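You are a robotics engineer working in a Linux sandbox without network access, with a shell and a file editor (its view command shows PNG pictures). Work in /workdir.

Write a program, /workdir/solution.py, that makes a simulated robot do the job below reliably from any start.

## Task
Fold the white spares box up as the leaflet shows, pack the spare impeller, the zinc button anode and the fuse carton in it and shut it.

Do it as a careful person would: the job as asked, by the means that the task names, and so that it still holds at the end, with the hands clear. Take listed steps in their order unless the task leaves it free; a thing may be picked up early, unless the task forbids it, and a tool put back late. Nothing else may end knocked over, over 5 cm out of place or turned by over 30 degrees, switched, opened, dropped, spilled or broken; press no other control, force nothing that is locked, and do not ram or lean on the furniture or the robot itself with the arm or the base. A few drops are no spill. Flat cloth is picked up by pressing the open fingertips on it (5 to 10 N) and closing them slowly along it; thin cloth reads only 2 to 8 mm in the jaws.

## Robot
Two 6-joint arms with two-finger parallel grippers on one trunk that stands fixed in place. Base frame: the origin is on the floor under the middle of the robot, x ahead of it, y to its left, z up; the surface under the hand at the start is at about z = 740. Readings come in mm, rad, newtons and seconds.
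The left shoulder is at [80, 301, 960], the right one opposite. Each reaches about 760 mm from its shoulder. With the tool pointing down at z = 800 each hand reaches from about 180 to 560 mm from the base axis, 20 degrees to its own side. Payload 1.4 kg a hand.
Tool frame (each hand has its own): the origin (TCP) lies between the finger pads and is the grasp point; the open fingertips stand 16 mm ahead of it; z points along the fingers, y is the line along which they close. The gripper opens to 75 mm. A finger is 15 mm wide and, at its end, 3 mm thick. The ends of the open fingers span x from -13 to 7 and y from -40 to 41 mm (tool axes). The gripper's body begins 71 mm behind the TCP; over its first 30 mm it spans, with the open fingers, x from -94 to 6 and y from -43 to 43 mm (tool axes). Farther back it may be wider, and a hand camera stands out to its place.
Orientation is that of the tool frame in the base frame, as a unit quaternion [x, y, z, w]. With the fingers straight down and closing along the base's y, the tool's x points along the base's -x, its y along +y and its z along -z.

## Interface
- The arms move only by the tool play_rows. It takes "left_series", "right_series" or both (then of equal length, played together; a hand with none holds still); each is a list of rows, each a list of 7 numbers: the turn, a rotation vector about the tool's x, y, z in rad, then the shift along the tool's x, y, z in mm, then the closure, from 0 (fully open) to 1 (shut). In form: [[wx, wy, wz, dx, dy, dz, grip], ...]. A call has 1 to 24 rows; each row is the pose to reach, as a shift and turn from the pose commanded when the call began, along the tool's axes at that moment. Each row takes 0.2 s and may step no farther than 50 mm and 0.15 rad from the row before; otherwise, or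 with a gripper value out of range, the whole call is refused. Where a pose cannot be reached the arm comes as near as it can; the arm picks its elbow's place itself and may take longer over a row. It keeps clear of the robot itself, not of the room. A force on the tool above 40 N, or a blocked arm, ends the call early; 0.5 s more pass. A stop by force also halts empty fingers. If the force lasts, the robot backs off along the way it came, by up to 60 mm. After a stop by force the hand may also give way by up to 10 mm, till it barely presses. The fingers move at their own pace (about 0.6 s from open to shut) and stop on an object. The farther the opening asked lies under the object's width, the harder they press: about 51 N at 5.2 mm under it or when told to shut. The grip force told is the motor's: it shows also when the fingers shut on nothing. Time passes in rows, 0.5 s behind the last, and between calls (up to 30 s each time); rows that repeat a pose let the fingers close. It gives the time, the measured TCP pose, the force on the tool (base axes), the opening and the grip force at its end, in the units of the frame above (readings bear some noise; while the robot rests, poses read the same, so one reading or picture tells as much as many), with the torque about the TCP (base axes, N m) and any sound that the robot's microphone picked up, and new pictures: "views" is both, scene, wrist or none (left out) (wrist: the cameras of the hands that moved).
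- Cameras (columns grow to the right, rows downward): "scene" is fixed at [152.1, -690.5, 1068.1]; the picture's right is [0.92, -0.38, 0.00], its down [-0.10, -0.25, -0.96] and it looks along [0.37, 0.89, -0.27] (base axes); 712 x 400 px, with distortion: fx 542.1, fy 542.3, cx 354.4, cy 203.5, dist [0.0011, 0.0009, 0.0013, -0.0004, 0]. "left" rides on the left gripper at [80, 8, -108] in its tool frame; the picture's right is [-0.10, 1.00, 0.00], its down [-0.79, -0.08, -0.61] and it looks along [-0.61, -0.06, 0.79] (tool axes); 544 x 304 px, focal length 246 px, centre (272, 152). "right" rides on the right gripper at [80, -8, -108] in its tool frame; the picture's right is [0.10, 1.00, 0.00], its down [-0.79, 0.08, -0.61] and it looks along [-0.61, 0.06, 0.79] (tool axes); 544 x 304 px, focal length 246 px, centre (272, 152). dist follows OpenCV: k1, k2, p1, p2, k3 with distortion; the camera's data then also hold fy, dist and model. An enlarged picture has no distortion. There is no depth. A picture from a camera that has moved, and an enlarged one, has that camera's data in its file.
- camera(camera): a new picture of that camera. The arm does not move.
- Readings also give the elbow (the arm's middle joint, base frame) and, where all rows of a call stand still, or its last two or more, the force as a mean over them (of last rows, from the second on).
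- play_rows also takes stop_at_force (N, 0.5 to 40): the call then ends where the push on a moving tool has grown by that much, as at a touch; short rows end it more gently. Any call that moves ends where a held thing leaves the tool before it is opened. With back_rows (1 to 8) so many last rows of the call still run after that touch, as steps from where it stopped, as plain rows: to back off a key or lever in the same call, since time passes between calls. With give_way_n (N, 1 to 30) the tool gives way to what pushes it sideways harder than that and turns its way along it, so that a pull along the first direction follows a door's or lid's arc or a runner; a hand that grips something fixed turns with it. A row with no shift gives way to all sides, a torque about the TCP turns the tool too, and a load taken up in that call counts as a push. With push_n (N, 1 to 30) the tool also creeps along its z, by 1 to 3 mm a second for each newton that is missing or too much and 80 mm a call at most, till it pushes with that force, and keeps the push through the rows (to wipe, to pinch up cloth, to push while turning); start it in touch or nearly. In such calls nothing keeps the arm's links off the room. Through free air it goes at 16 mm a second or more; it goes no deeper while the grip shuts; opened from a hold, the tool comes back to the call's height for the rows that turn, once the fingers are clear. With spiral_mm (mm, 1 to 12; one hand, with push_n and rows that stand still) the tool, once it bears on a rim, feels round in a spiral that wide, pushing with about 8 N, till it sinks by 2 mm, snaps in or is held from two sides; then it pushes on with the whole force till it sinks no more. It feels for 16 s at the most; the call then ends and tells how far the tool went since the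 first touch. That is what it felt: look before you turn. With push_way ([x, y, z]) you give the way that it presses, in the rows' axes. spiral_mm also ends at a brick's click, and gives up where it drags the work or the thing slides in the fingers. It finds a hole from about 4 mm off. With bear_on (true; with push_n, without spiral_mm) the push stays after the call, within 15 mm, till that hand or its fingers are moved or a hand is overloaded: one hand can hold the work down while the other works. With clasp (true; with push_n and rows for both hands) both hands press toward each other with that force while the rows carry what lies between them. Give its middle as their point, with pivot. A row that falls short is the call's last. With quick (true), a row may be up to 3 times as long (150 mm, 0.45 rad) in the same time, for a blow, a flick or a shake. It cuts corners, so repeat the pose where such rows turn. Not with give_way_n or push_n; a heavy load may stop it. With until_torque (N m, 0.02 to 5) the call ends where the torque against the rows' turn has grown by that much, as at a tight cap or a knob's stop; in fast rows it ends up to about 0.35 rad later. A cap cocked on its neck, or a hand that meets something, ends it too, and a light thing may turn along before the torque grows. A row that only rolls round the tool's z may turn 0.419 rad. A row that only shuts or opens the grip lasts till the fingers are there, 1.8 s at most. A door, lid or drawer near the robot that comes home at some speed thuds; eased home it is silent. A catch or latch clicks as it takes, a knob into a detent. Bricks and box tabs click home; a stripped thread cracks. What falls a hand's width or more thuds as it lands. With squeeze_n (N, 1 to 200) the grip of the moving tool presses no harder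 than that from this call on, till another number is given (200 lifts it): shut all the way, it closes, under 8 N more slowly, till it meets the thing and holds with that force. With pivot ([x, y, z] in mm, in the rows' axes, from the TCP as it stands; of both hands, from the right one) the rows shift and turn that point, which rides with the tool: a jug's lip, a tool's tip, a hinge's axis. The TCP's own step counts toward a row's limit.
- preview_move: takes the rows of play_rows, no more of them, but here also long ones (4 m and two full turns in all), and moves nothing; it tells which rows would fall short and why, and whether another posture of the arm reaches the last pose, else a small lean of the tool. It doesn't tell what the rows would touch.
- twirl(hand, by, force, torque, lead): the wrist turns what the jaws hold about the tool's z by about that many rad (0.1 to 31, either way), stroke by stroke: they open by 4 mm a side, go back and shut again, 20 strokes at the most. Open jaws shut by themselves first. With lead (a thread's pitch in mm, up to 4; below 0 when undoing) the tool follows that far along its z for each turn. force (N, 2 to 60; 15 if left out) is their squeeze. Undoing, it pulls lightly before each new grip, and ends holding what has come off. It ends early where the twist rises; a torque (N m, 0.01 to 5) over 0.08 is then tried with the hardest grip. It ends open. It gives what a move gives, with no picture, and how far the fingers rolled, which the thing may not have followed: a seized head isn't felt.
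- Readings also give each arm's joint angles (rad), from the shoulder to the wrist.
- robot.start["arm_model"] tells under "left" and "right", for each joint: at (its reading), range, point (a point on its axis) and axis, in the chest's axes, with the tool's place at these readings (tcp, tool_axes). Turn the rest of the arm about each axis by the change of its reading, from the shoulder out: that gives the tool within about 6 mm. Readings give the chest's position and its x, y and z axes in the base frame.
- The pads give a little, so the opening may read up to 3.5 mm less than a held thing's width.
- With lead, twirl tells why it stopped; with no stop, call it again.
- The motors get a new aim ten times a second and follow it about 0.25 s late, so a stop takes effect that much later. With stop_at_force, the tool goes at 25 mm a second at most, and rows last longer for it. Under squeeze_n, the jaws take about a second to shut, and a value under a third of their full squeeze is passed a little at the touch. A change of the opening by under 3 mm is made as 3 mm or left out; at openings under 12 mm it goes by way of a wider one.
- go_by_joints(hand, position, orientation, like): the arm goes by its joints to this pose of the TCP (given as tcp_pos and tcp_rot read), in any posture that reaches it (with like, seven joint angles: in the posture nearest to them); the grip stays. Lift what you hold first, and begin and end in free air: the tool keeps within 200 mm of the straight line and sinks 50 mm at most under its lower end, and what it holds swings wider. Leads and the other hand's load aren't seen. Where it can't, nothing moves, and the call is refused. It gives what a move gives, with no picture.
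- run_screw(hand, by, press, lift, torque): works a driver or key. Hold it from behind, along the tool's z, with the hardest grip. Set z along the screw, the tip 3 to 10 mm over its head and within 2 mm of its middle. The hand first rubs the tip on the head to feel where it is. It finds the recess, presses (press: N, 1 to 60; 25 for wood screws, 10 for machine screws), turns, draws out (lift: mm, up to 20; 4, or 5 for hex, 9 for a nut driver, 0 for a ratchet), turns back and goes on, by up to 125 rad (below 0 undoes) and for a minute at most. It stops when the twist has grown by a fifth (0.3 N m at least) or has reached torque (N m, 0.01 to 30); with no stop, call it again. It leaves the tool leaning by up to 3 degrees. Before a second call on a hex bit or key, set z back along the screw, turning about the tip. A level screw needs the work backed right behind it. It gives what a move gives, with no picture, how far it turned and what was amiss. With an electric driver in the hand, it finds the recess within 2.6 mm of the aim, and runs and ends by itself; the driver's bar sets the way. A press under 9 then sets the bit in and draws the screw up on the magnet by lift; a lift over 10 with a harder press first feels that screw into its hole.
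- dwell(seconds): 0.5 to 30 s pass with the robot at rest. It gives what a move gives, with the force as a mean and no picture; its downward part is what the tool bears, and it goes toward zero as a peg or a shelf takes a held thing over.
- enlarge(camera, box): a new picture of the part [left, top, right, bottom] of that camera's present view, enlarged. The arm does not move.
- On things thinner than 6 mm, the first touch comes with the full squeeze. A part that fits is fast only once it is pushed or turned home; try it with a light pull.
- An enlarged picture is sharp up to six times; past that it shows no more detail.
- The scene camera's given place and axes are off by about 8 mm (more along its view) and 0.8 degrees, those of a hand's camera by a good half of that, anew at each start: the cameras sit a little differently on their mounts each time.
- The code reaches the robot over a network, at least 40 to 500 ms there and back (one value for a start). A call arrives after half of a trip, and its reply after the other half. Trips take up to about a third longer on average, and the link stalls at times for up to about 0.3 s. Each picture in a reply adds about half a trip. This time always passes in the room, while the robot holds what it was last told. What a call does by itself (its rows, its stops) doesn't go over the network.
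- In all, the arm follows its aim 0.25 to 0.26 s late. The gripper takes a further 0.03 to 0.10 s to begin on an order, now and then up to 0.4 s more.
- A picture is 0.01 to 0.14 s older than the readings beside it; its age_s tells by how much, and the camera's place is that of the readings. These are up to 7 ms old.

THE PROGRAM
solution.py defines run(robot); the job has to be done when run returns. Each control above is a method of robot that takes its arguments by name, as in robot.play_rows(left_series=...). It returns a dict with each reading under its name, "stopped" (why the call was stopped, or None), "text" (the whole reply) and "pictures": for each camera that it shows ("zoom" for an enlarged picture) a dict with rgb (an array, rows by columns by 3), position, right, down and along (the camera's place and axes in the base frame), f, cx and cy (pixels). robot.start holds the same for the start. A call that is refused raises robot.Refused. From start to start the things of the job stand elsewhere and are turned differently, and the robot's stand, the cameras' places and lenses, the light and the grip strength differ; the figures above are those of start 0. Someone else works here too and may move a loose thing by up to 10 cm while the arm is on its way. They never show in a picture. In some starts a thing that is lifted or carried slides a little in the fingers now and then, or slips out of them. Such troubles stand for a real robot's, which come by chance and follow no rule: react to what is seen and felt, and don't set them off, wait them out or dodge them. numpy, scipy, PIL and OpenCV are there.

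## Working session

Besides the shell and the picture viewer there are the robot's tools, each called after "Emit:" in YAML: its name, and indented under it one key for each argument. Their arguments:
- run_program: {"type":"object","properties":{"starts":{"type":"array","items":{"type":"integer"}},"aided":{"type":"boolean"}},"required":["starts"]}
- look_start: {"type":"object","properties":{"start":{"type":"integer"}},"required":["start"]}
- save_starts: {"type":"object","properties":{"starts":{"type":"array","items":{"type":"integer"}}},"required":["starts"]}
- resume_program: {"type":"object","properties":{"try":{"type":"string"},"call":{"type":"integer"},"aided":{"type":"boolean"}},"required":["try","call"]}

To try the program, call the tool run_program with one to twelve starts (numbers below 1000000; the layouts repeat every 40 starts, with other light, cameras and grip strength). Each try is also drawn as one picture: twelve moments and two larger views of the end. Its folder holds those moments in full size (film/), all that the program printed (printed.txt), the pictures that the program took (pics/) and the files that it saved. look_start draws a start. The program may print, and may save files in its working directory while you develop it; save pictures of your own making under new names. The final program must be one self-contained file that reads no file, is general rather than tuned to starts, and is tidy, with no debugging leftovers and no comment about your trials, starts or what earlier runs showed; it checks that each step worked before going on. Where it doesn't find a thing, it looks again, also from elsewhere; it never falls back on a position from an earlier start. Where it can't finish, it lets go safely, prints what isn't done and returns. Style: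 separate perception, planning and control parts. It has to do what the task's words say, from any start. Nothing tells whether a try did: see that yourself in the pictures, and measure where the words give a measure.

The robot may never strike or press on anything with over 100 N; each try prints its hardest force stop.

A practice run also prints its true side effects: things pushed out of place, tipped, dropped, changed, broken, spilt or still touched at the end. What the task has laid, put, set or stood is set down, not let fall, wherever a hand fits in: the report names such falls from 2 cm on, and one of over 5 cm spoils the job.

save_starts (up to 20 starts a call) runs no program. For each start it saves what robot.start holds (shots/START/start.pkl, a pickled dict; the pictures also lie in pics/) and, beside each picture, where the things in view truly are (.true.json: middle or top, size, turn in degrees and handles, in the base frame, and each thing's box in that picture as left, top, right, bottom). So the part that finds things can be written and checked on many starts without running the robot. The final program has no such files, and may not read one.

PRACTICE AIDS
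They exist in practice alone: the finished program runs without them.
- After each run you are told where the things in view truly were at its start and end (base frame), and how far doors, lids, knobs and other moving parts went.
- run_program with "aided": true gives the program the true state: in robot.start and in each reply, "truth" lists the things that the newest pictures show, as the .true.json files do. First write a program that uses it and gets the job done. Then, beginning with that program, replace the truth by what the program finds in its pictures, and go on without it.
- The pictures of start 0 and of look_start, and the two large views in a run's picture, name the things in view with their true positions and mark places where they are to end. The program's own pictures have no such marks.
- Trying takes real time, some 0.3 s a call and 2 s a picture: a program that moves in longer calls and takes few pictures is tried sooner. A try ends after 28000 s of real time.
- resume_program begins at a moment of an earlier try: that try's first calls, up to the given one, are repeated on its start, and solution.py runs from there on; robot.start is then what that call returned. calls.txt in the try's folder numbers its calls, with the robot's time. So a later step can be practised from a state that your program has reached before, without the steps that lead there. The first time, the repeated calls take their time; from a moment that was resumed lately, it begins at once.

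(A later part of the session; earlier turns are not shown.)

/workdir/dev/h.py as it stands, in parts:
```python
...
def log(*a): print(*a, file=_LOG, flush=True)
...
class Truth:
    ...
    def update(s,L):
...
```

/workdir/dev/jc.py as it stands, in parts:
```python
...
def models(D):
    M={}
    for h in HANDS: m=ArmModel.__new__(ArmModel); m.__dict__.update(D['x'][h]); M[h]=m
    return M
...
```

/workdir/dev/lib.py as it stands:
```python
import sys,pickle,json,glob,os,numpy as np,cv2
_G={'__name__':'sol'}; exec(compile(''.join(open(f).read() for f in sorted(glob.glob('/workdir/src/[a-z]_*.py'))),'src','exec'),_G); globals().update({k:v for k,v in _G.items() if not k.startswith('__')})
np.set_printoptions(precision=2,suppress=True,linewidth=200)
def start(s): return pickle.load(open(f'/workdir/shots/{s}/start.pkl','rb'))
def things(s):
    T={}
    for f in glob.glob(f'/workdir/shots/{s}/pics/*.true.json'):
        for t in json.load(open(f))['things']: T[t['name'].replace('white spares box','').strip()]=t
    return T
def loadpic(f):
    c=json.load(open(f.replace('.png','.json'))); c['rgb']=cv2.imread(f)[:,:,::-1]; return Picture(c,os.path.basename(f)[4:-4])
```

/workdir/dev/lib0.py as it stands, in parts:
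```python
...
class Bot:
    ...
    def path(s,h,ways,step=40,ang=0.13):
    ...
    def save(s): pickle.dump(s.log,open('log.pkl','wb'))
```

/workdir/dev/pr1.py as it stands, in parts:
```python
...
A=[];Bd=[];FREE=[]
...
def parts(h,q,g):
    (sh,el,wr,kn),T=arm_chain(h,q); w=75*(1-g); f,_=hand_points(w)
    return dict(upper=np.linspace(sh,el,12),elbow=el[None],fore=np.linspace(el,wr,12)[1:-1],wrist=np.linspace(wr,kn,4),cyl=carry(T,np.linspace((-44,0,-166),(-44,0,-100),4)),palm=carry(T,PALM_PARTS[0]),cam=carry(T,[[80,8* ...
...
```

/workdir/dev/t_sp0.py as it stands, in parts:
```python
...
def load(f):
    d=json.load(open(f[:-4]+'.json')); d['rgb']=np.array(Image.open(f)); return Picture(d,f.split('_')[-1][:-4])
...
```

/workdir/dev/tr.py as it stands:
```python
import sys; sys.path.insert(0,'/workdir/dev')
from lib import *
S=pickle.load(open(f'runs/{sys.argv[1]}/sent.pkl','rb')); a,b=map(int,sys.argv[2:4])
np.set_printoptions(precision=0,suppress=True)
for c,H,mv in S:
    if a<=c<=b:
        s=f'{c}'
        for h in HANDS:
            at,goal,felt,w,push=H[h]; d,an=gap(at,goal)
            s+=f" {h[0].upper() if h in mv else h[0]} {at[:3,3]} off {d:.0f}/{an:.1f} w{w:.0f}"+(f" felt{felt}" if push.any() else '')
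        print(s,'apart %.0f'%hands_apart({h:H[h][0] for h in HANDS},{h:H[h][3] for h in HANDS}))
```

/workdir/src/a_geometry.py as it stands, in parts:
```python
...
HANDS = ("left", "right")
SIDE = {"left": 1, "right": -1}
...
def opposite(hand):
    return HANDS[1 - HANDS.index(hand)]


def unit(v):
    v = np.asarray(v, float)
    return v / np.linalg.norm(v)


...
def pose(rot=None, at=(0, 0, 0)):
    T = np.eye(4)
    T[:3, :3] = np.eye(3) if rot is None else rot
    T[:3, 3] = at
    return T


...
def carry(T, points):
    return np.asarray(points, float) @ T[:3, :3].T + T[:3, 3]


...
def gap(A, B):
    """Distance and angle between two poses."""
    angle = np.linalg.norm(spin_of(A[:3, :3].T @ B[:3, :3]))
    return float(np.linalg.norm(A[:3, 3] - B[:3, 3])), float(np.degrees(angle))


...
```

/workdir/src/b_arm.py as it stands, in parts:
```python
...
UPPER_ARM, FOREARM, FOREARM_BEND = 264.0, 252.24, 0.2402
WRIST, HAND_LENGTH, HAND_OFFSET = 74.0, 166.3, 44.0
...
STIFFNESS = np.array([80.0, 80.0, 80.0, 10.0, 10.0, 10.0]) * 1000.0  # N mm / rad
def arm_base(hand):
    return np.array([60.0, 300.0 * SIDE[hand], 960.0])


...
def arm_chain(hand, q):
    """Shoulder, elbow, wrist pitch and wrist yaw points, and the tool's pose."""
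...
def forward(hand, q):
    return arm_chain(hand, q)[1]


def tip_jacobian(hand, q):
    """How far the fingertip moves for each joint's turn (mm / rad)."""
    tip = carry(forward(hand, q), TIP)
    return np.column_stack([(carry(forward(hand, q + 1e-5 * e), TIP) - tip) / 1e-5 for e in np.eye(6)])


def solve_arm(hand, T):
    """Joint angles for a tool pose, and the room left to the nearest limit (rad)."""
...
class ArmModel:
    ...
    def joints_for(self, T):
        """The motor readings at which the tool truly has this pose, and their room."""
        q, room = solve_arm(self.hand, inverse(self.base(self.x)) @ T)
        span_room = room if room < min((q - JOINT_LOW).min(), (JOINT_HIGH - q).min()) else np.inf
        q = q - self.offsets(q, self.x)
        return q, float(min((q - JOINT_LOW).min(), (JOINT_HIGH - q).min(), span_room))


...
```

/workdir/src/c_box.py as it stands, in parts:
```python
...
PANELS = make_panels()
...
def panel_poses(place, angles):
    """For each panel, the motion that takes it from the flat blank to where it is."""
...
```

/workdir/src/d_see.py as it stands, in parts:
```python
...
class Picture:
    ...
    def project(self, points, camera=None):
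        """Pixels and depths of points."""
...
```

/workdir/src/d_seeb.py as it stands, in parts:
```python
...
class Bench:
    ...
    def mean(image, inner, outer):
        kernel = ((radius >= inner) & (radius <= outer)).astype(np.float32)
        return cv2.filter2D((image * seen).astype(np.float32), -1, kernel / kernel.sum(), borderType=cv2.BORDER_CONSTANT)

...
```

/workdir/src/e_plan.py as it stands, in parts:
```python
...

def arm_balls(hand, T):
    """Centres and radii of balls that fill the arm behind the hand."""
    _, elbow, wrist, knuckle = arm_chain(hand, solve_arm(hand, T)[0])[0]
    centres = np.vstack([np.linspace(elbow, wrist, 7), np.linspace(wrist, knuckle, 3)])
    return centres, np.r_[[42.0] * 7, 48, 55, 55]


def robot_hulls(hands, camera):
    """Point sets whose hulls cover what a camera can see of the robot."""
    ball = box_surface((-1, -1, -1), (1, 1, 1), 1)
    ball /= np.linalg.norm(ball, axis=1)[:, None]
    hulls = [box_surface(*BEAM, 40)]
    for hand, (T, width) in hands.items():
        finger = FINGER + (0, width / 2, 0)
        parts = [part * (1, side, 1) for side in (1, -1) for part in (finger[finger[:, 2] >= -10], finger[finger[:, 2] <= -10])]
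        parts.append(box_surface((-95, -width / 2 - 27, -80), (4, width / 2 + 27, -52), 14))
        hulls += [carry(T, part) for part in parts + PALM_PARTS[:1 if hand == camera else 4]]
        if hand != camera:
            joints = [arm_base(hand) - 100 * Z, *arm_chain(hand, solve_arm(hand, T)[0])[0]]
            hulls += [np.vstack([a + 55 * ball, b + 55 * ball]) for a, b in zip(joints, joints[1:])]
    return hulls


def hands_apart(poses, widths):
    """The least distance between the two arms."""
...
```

```bash
cd /workdir && cat > dev/pr2.py <<'EOF'
import sys; sys.path.insert(0,'/workdir/dev')
from pr1 import *
def frames(h,q):
    (sh,el,wr,kn),T=arm_chain(h,q); left=np.array([-np.sin(q[0]),np.cos(q[0]),0])
    fr=lambda a,b:pose(np.column_stack([unit(b-a),left,np.cross(unit(b-a),left)]),a)
    return np.array([fr(sh,el),fr(el,wr),fr(wr,kn),T])
def prep(S): return [np.array([frames(h,q) for h,q,_,_ in S]),np.array([frames(opposite(h),qo) for h,_,qo,_ in S]),np.array([SIDE[h] for h,*_ in S]),np.array([75*(1-g) for *_,g in S])]
init=[(0,90,0,0,45),(0,180,0,0,45),(0,264,0,0,55),(1,70,0,20,42),(1,130,0,20,42),(1,190,0,10,42),(1,252,0,0,48),(2,37,0,0,50),(2,74,0,-20,50),(2,74,0,30,45),
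      (3,-44,0,-140,40),(3,-44,0,-95,45),(3,-70,0,-70,35),(3,-15,0,-70,30),(3,80,8,-112,30),(3,35,4,-125,20),(3,-45,25,-70,30),(3,-45,-25,-70,30)]
fing=[(-2,4,8,10),(-10,8,-15,18),(-35,12,-40,25)]
L=np.array([i[0] for i in init]+[3]*6); x0=np.r_[np.array([i[1:] for i in init],float).ravel(),np.ravel(fing)]
def balls(x,Fr,side,w):
    B=x[:-12].reshape(-1,4); f=x[-12:].reshape(3,4); n=len(w)
    P=np.broadcast_to(B[:,:3],(n,len(B),3)).copy(); P[:,:,1]*=np.where(L[:len(B)]==3,side[:,None],1)
    Q=np.broadcast_to(f[:,:3],(n,3,3)).copy(); Q[:,:,1]+=w[:,None]/2; P=np.concatenate([P,Q,Q*(1,-1,1)],1)
    T=Fr[:,L]; return np.einsum('nkij,nkj->nki',T[...,:3,:3],P)+T[...,:3,3],np.r_[B[:,3],f[:,3],f[:,3]]
def dist(x,S,soft=2.):
    a,r=balls(x,S[0],S[2],S[3]); b,_=balls(x,S[1],-S[2],S[3])
    d=np.sqrt(np.maximum((a**2).sum(-1)[:,:,None]+(b**2).sum(-1)[:,None]-2*a@b.transpose(0,2,1),1))-r[:,None]-r
    return d.reshape(len(d),-1).min(1)
if __name__=='__main__':
    SA=prep(A); SF=prep(FREE); k=dist(x0,SF)<45; SF=[s[k] for s in SF]; print(k.sum())
    f=lambda x:np.r_[dist(x,SA),np.minimum(0,dist(x,SF)),0.08*(x-x0)]
    x=least_squares(f,x0,loss='soft_l1',f_scale=4,max_nfev=40).x
    print(np.percentile(dist(x,SA),[0,2,5,25,50,75,95,98,100]),np.percentile(dist(x,SF),[0,1,5]))
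    for l,b in zip(L,x.reshape(-1,4)): print(l,b.round())
    np.save('dev/balls.npy',x)
EOF
time python3 dev/pr2.py
```

```text
1057
[-14.81  -9.93  -6.93  -1.68   0.79   4.73  14.58  17.82  44.43] [-10.89  -6.09  -1.62]
0 [ 87. -17.  -2.  52.]
0 [180.  -0.  -0.  45.]
0 [263.  10.  -1.  61.]
1 [69.  0. 22. 40.]
1 [136.   2.  30.  32.]
1 [201.  -5.  16.  42.]
1 [254.  -1.  -2.  51.]
2 [35.  1. -6. 41.]
2 [75. -1.  7. 34.]
2 [72. -2. 66. 37.]
3 [ -41.    1. -148.   35.]
3 [ -30.    0. -105.  -11.]
3 [-92.  34. -80.  13.]
3 [ -8.  -1. -75. -25.]
3 [  85.    4. -123.   13.]
3 [  33.   10. -128.  -20.]
3 [-33.  -6. -69.   3.]
3 [-70. -52. -75.   8.]
3 [-28.  -4.   4.   6.]
3 [ 14.  25. -21.   4.]
3 [-44.  72. -45. -24.]
real	0m42.457s
user	0m45.689s
sys	0m0.120s
```

```bash
cd /workdir && python3 - <<'EOF'
p='src/e_plan.py'; s=open(p).read()
a=s.index('def arm_balls'); b=s.index('def robot_hulls')
s=s[:a]+'''# Balls that fill the arm: (link, distance along it, distance off it on the outside of the bend, radius).
ARM_BALLS = np.array([(0, 87, 0, 50), (0, 140, 0, 45), (0, 200, 0, 45), (0, 263, 0, 60), (1, 60, 20, 40), (1, 105, 26, 36), (1, 150, 26, 36),
                      (1, 200, 16, 42), (1, 254, 0, 51), (2, 35, -6, 41), (2, 75, 7, 38), (2, 72, 40, 36), (2, 72, 66, 37)])


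def arm_balls(hand, T):
    """Centres and radii of the balls that fill the arm behind the hand."""
    q = solve_arm(hand, T)[0]
    joints, link = arm_chain(hand, q)[0], ARM_BALLS[:, 0]
    along = np.diff(joints, axis=0) / np.array([[UPPER_ARM], [FOREARM], [WRIST]])
    off = np.cross(along, (-np.sin(q[0]), np.cos(q[0]), 0))
    return joints[link] + ARM_BALLS[:, 1:2] * along[link] + ARM_BALLS[:, 2:3] * off[link], ARM_BALLS[:, 3]


'''+s[b:]
s=s.replace('''            joints = [arm_base(hand) - 100 * Z, *arm_chain(hand, solve_arm(hand, T)[0])[0]]
            hulls += [np.vstack([a + 55 * ball, b + 55 * ball]) for a, b in zip(joints, joints[1:])]
''','''            balls = [arm_base(hand) - 100 * Z + 60 * ball] + [centre + (radius + 8) * ball for centre, radius in zip(*arm_balls(hand, T))]
            hulls += [np.vstack(pair) for pair in zip(balls, balls[1:])]
''')
open(p,'w').write(s)
EOF
cat > dev/pr3.py <<'EOF'
import sys; sys.path.insert(0,'/workdir/dev')
from pr1 import *
def ap(S): return np.array([hands_apart({h:forward(h,q),opposite(h):forward(opposite(h),qo)},dict.fromkeys(HANDS,75*(1-g))) for h,q,qo,g in S])
a=ap(A); print(np.percentile(a,[0,2,5,25,50,75,95,98,100]))
for i in np.argsort(-a)[:14]:
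    h,q,qo,g=A[i]; p,o=parts(h,q,g),parts(opposite(h),qo,g); d=sorted((round(cdist(p[m],o[n]).min()),m,n) for m in p for n in o); print(round(a[i]),g,d[:3])
S=pickle.load(open('runs/054_start35/sent.pkl','rb'))
for c,H,mv in S:
    if c in(177,179,183,192,343,351,363,364,365,375): print(c,round(hands_apart({h:H[h][0] for h in HANDS},{h:H[h][3] for h in HANDS})))
EOF
python3 dev/pr3.py
```

```text
[-21.28 -15.46 -11.49  -5.49  -0.69   2.85   8.67  14.18  40.96]
41 1.0 [(59, 'finger', 'palm'), (64, 'palm', 'palm'), (113, 'finger', 'finger')]
32 1.0 [(79, 'palm', 'upper'), (89, 'finger', 'upper'), (135, 'cyl', 'upper')]
23 1.0 [(74, 'finger', 'palm'), (77, 'finger', 'wrist'), (81, 'palm', 'wrist')]
22 1.0 [(15, 'palm', 'palm'), (26, 'finger', 'finger'), (37, 'finger', 'palm')]
19 1.0 [(47, 'finger', 'palm'), (56, 'palm', 'stalk'), (62, 'finger', 'cam')]
15 1.0 [(83, 'finger', 'wrist'), (88, 'finger', 'cyl'), (94, 'finger', 'palm')]
13 1.0 [(74, 'finger', 'palm'), (112, 'palm', 'wrist'), (113, 'finger', 'finger')]
12 1.0 [(26, 'finger', 'palm'), (61, 'palm', 'palm'), (69, 'finger', 'finger')]
11 0.0 [(52, 'cam', 'palm'), (70, 'stalk', 'palm'), (80, 'cam', 'finger')]
10 1.0 [(44, 'finger', 'palm'), (68, 'finger', 'finger'), (91, 'finger', 'cyl')]
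10 1.0 [(98, 'palm', 'palm'), (113, 'palm', 'finger'), (115, 'fore', 'wrist')]
10 0.0 [(85, 'stalk', 'wrist'), (87, 'palm', 'palm'), (93, 'cam', 'wrist')]
9 1.0 [(88, 'palm', 'palm'), (93, 'finger', 'palm'), (97, 'finger', 'finger')]
9 1.0 [(69, 'palm', 'palm'), (78, 'palm', 'finger'), (79, 'finger', 'finger')]
177 25
179 25
183 33
192 3
343 28
351 39
363 32
364 33
365 32
375 30
```

```bash
cd /workdir && cat >> dev/lib.py <<'EOF'
import types as _t,gzip
_m=_t.ModuleType('sol'); _m.__dict__.update(_G); sys.modules['sol']=_m
class Truth: pass
_m.Truth=Truth
for _k,_v in list(_G.items()):
    if isinstance(_v,type) and not _v.__module__.startswith(('scipy','numpy')): _v.__module__='sol'
def stage(run,k): return pickle.load(gzip.open(f'/workdir/runs/{run}/stage{k:02d}.pkl.gz'))
def rec(f): return pickle.load(gzip.open(f))
EOF
cat > dev/pr4.py <<'EOF'
import sys; sys.path.insert(0,'/workdir/dev')
from lib import *
j=stage('054_start35',3)[0]
S=pickle.load(open('runs/054_start35/sent.pkl','rb'))
for c,H,mv in S:
    if c in(177,179,183,192,343,351,353,363,364,365,375):
        W={h:H[h][3] for h in HANDS}; q={h:j.models[h].joints_for(H[h][0])[0] for h in HANDS}
        told={h:q[h]+tip_jacobian(h,q[h]).T@H[h][4]/STIFFNESS for h in HANDS}
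        print(c,'true',round(hands_apart({h:H[h][0] for h in HANDS},W)),'read',round(hands_apart({h:forward(h,q[h]) for h in HANDS},W)),'told',round(hands_apart({h:forward(h,told[h]) for h in HANDS},W)),[round(gap(H[h][0],H[h][1])[0]) for h in HANDS])
for h in HANDS: m=j.models[h]; print(np.degrees(m.x[:6]),m.x[6:9])
EOF
python3 dev/pr4.py; python3 dev/tr.py 054_start35 303 377 | cut -c1-170 | awk 'NR%2==0'
```

```text
177 true 25 read 20 told 20 [4, 9]
179 true 25 read 20 told 20 [583, 9]
183 true 33 read 27 told 27 [583, 22]
192 true 3 read -4 told 11 [306, 29]
343 true 28 read 23 told 23 [148, 6]
351 true 39 read 37 told 35 [211, 10]
353 true 39 read 37 told 35 [128, 10]
363 true 32 read 28 told 11 [305, 10]
364 true 33 read 28 told 16 [286, 10]
365 true 32 read 29 told 22 [246, 10]
375 true 30 read 27 told 26 [234, 10]
[ 0.06  0.44 -0.04  1.65 -1.15 -3.96] [ 0.98 -0.55 -2.53]
[-0.11  0.43 -0.1   2.21 -0.47 -3.04] [ 0.63  0.03 -1.98]
304 l [366. 156. 773.] off 5/0.7 w0 R [376. -43. 782.] off 4/0.9 w0 apart 111
306 l [366. 156. 773.] off 5/0.7 w0 R [375. -43. 785.] off 2/0.2 w0 apart 110
308 l [367. 156. 774.] off 5/0.7 w0 R [377. -21. 773.] off 9/1.1 w0 apart 87
310 L [298.  31. 992.] off 7/0.8 w0 r [366. -33. 752.] off 13/2.9 w0 felt[ -0.  -0. -20.] apart 96
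314 L [304.  60. 895.] off 5/1.2 w0 r [367. -33. 753.] off 12/2.8 w0 felt[ -0.  -0. -20.] apart 50
317 L [363. 220. 795.] off 3/0.3 w40 r [367. -33. 753.] off 12/2.8 w0 felt[ -0.  -0. -20.] apart 173
319 L [358. 220. 792.] off 3/0.4 w40 r [367. -33. 753.] off 12/2.8 w0 felt[ -0.  -0. -20.] apart 173
321 L [357. 203. 759.] off 4/0.6 w40 felt[ 1. -7. -2.] r [367. -33. 753.] off 12/2.8 w0 felt[ -0.  -0. -20.] apart 158
323 L [363. 160. 834.] off 21/4.4 w40 felt[0. 1. 3.] r [367. -33. 753.] off 12/2.9 w0 felt[ -0.   0. -20.] apart 125
325 L [358. 171. 878.] off 5/0.6 w40 r [366. -33. 753.] off 12/2.9 w0 felt[ -0.  -0. -20.] apart 136
328 L [357. 219. 793.] off 3/0.7 w40 r [366. -33. 753.] off 12/2.9 w0 felt[ -0.  -0. -20.] apart 172
330 L [360. 219. 792.] off 1/0.2 w40 r [366. -33. 753.] off 12/2.9 w0 felt[ -0.  -0. -20.] apart 172
332 L [361. 213. 769.] off 2/0.4 w40 r [366. -33. 753.] off 12/2.9 w0 felt[ -0.  -0. -20.] apart 167
334 L [365. 177. 799.] off 18/3.4 w40 felt[ 1. -4.  1.] r [367. -34. 752.] off 13/3.1 w0 felt[ -0.   0. -20.] apart 130
336 L [366. 135. 846.] off 30/0.7 w40 felt[-2. -7. -8.] r [372. -27. 760.] off 3/1.1 w0 felt[  0.   1. -22.] apart 96
338 l [371. 146. 899.] off 13/2.2 w62 R [369. -62. 794.] off 6/2.1 w0 apart 125
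341 L [ 210. -100.  938.] off 12/2.8 w62 r [368. -63. 794.] off 6/2.1 w0 apart 29
344 L [179.  -2. 851.] off 267/115.5 w62 r [368. -63. 794.] off 6/2.1 w0 apart 105
347 l [179.  -2. 851.] off 267/115.5 w62 R [372. -44. 785.] off 2/0.3 w0 apart 104
349 l [179.  -2. 851.] off 267/115.5 w62 R [377. -28. 768.] off 4/0.6 w0 apart 99
351 L [195.  -1. 922.] off 211/117.8 w62 r [370. -35. 752.] off 10/1.5 w0 felt[ -0.   1. -23.] apart 39
355 L [195.  -1. 922.] off 67/36.8 w62 r [370. -35. 752.] off 10/1.5 w0 felt[ -0.   1. -23.] apart 39
358 L [187.  15. 900.] off 288/25.9 w39 r [370. -35. 752.] off 10/1.5 w0 felt[ -0.   1. -23.] apart 51
360 L [187.  16. 900.] off 287/25.8 w39 r [370. -35. 752.] off 10/1.5 w0 felt[ -0.   1. -23.] apart 51
362 L [185. -32. 871.] off 315/25.9 w39 felt[15. -0. 11.] r [370. -35. 752.] off 10/1.5 w0 felt[ -0.   1. -23.] apart 35
364 L [185. -40. 881.] off 286/26.5 w39 felt[13. 12. 35.] r [370. -35. 752.] off 10/1.5 w0 felt[ -0.   1. -23.] apart 33
366 L [193.  16. 920.] off 233/27.2 w39 r [370. -35. 752.] off 10/1.5 w0 felt[ -0.   1. -23.] apart 73
369 L [217. 111. 919.] off 216/26.2 w60 r [370. -35. 752.] off 10/1.5 w0 felt[ -0.   1. -23.] apart 135
371 L [221. 109. 932.] off 219/26.4 w60 r [370. -35. 752.] off 10/1.5 w0 felt[ -0.   1. -23.] apart 134
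373 L [223.  98. 912.] off 220/26.6 w60 r [369. -35. 752.] off 10/1.4 w0 felt[ -0.   1. -23.] apart 121
375 L [186. -42. 879.] off 234/26.7 w60 felt[13. 12. 23.] r [369. -35. 752.] off 10/1.4 w0 felt[ -0.   1. -23.] apart 30
377 L [196. -52. 845.] off 239/27.7 w29 r [369. -35. 752.] off 10/1.5 w0 felt[ -0.   1. -23.] apart 25
```

```bash
cd /workdir && cat > dev/vl.py <<'EOF'
import sys; sys.path.insert(0,'/workdir/dev')
from lib import *
def draw(p,place,angles,col,im,z):
    for name,P in panel_poses(place,angles).items():
        u,d=p.project(carry(P,[(*c,1.5) for c in PANELS[name][3]]))
        if d.min()>10: cv2.polylines(im,[np.round(((u+.5)*z-.5)*16).astype(np.int32)],True,col,1,cv2.LINE_AA,4)
if __name__=='__main__':
    ims=[]; z=1.45; over='-o' in sys.argv; a=[x for x in sys.argv[1:] if x[0]!='-']
    for c in a[1:]:
        c,*k=c.split(':'); R=rec(f'runs/{a[0]}/look{int(c):04d}.pkl.gz')
        for p in ([R['pics'][int(k[0])]] if k else R['pics']):
            im=cv2.resize(p.rgb,None,fx=z,fy=z,interpolation=cv2.INTER_CUBIC)
            if over: draw(p,R['state'][0],R['state'][1],(255,0,0),im,z)
            cv2.putText(im,c,(5,18),0,0.6,(255,255,0)); ims.append(im)
    if len(ims)%2: ims.append(ims[0]*0)
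    cv2.imwrite('tmp.png',np.vstack([np.hstack(ims[i:i+2]) for i in range(0,len(ims),2)])[:,:,::-1])
EOF
python3 dev/vl.py 054_start35 160 178 271 291 302:0 
```

```text
(no output)
```

View /workdir/tmp.png

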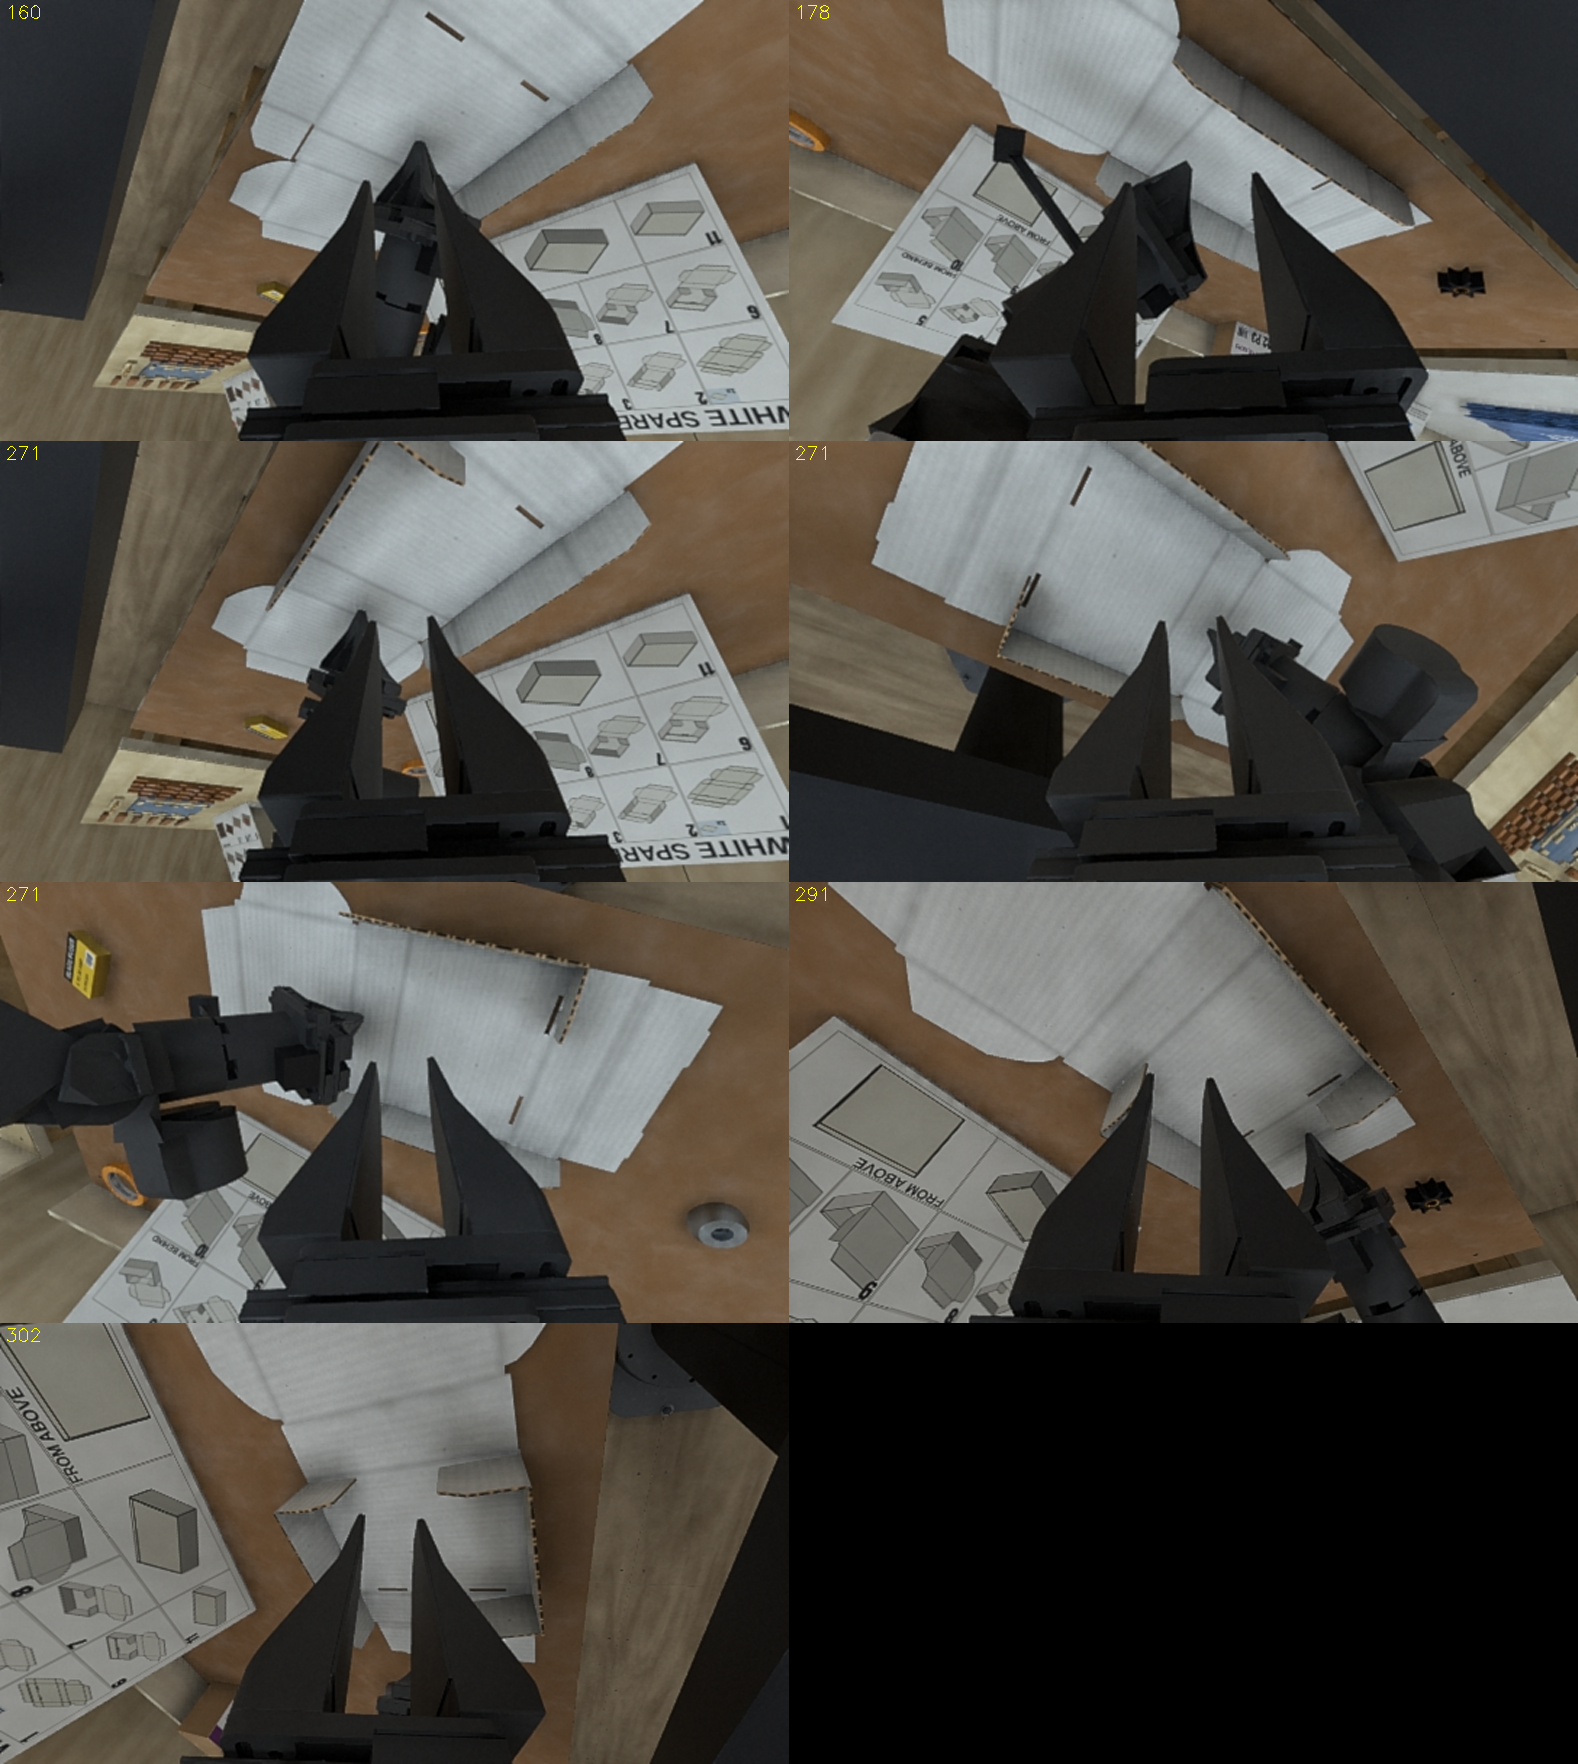

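```bash
cd /workdir && cat > dev/vw.py <<'EOF'
import sys; sys.path.insert(0,'/workdir/dev')
from lib import *
ims=[]
for c,k in ((271,2),(302,0),(291,0)):
    R=rec(f'runs/054_start35/look{c:04d}.pkl.gz'); p=R['pics'][k]; pal=R['pal'][p.camera]
    g=np.log(cv2.GaussianBlur(p.rgb.astype(np.float32),(0,0),0.7)+4); warm=(g[...,0]-g[...,2]-pal.white[:2].sum())/(pal.table-pal.white)[:2].sum()
    lv=g.mean(-1); ridge=cv2.morphologyEx(lv,cv2.MORPH_BLACKHAT,np.ones((7,7),np.uint8))
    a=np.dstack([warm*255]*3).clip(0,255); b=np.dstack([np.clip((warm+ridge-0.25)/0.5,0,1)*255]*3)
    ims.append(cv2.resize(np.hstack([a,b]).astype(np.uint8),None,fx=1.45,fy=1.45))
cv2.imwrite('tmp.png',np.vstack(ims))
EOF
python3 dev/vw.py
```

```text
(no output)
```

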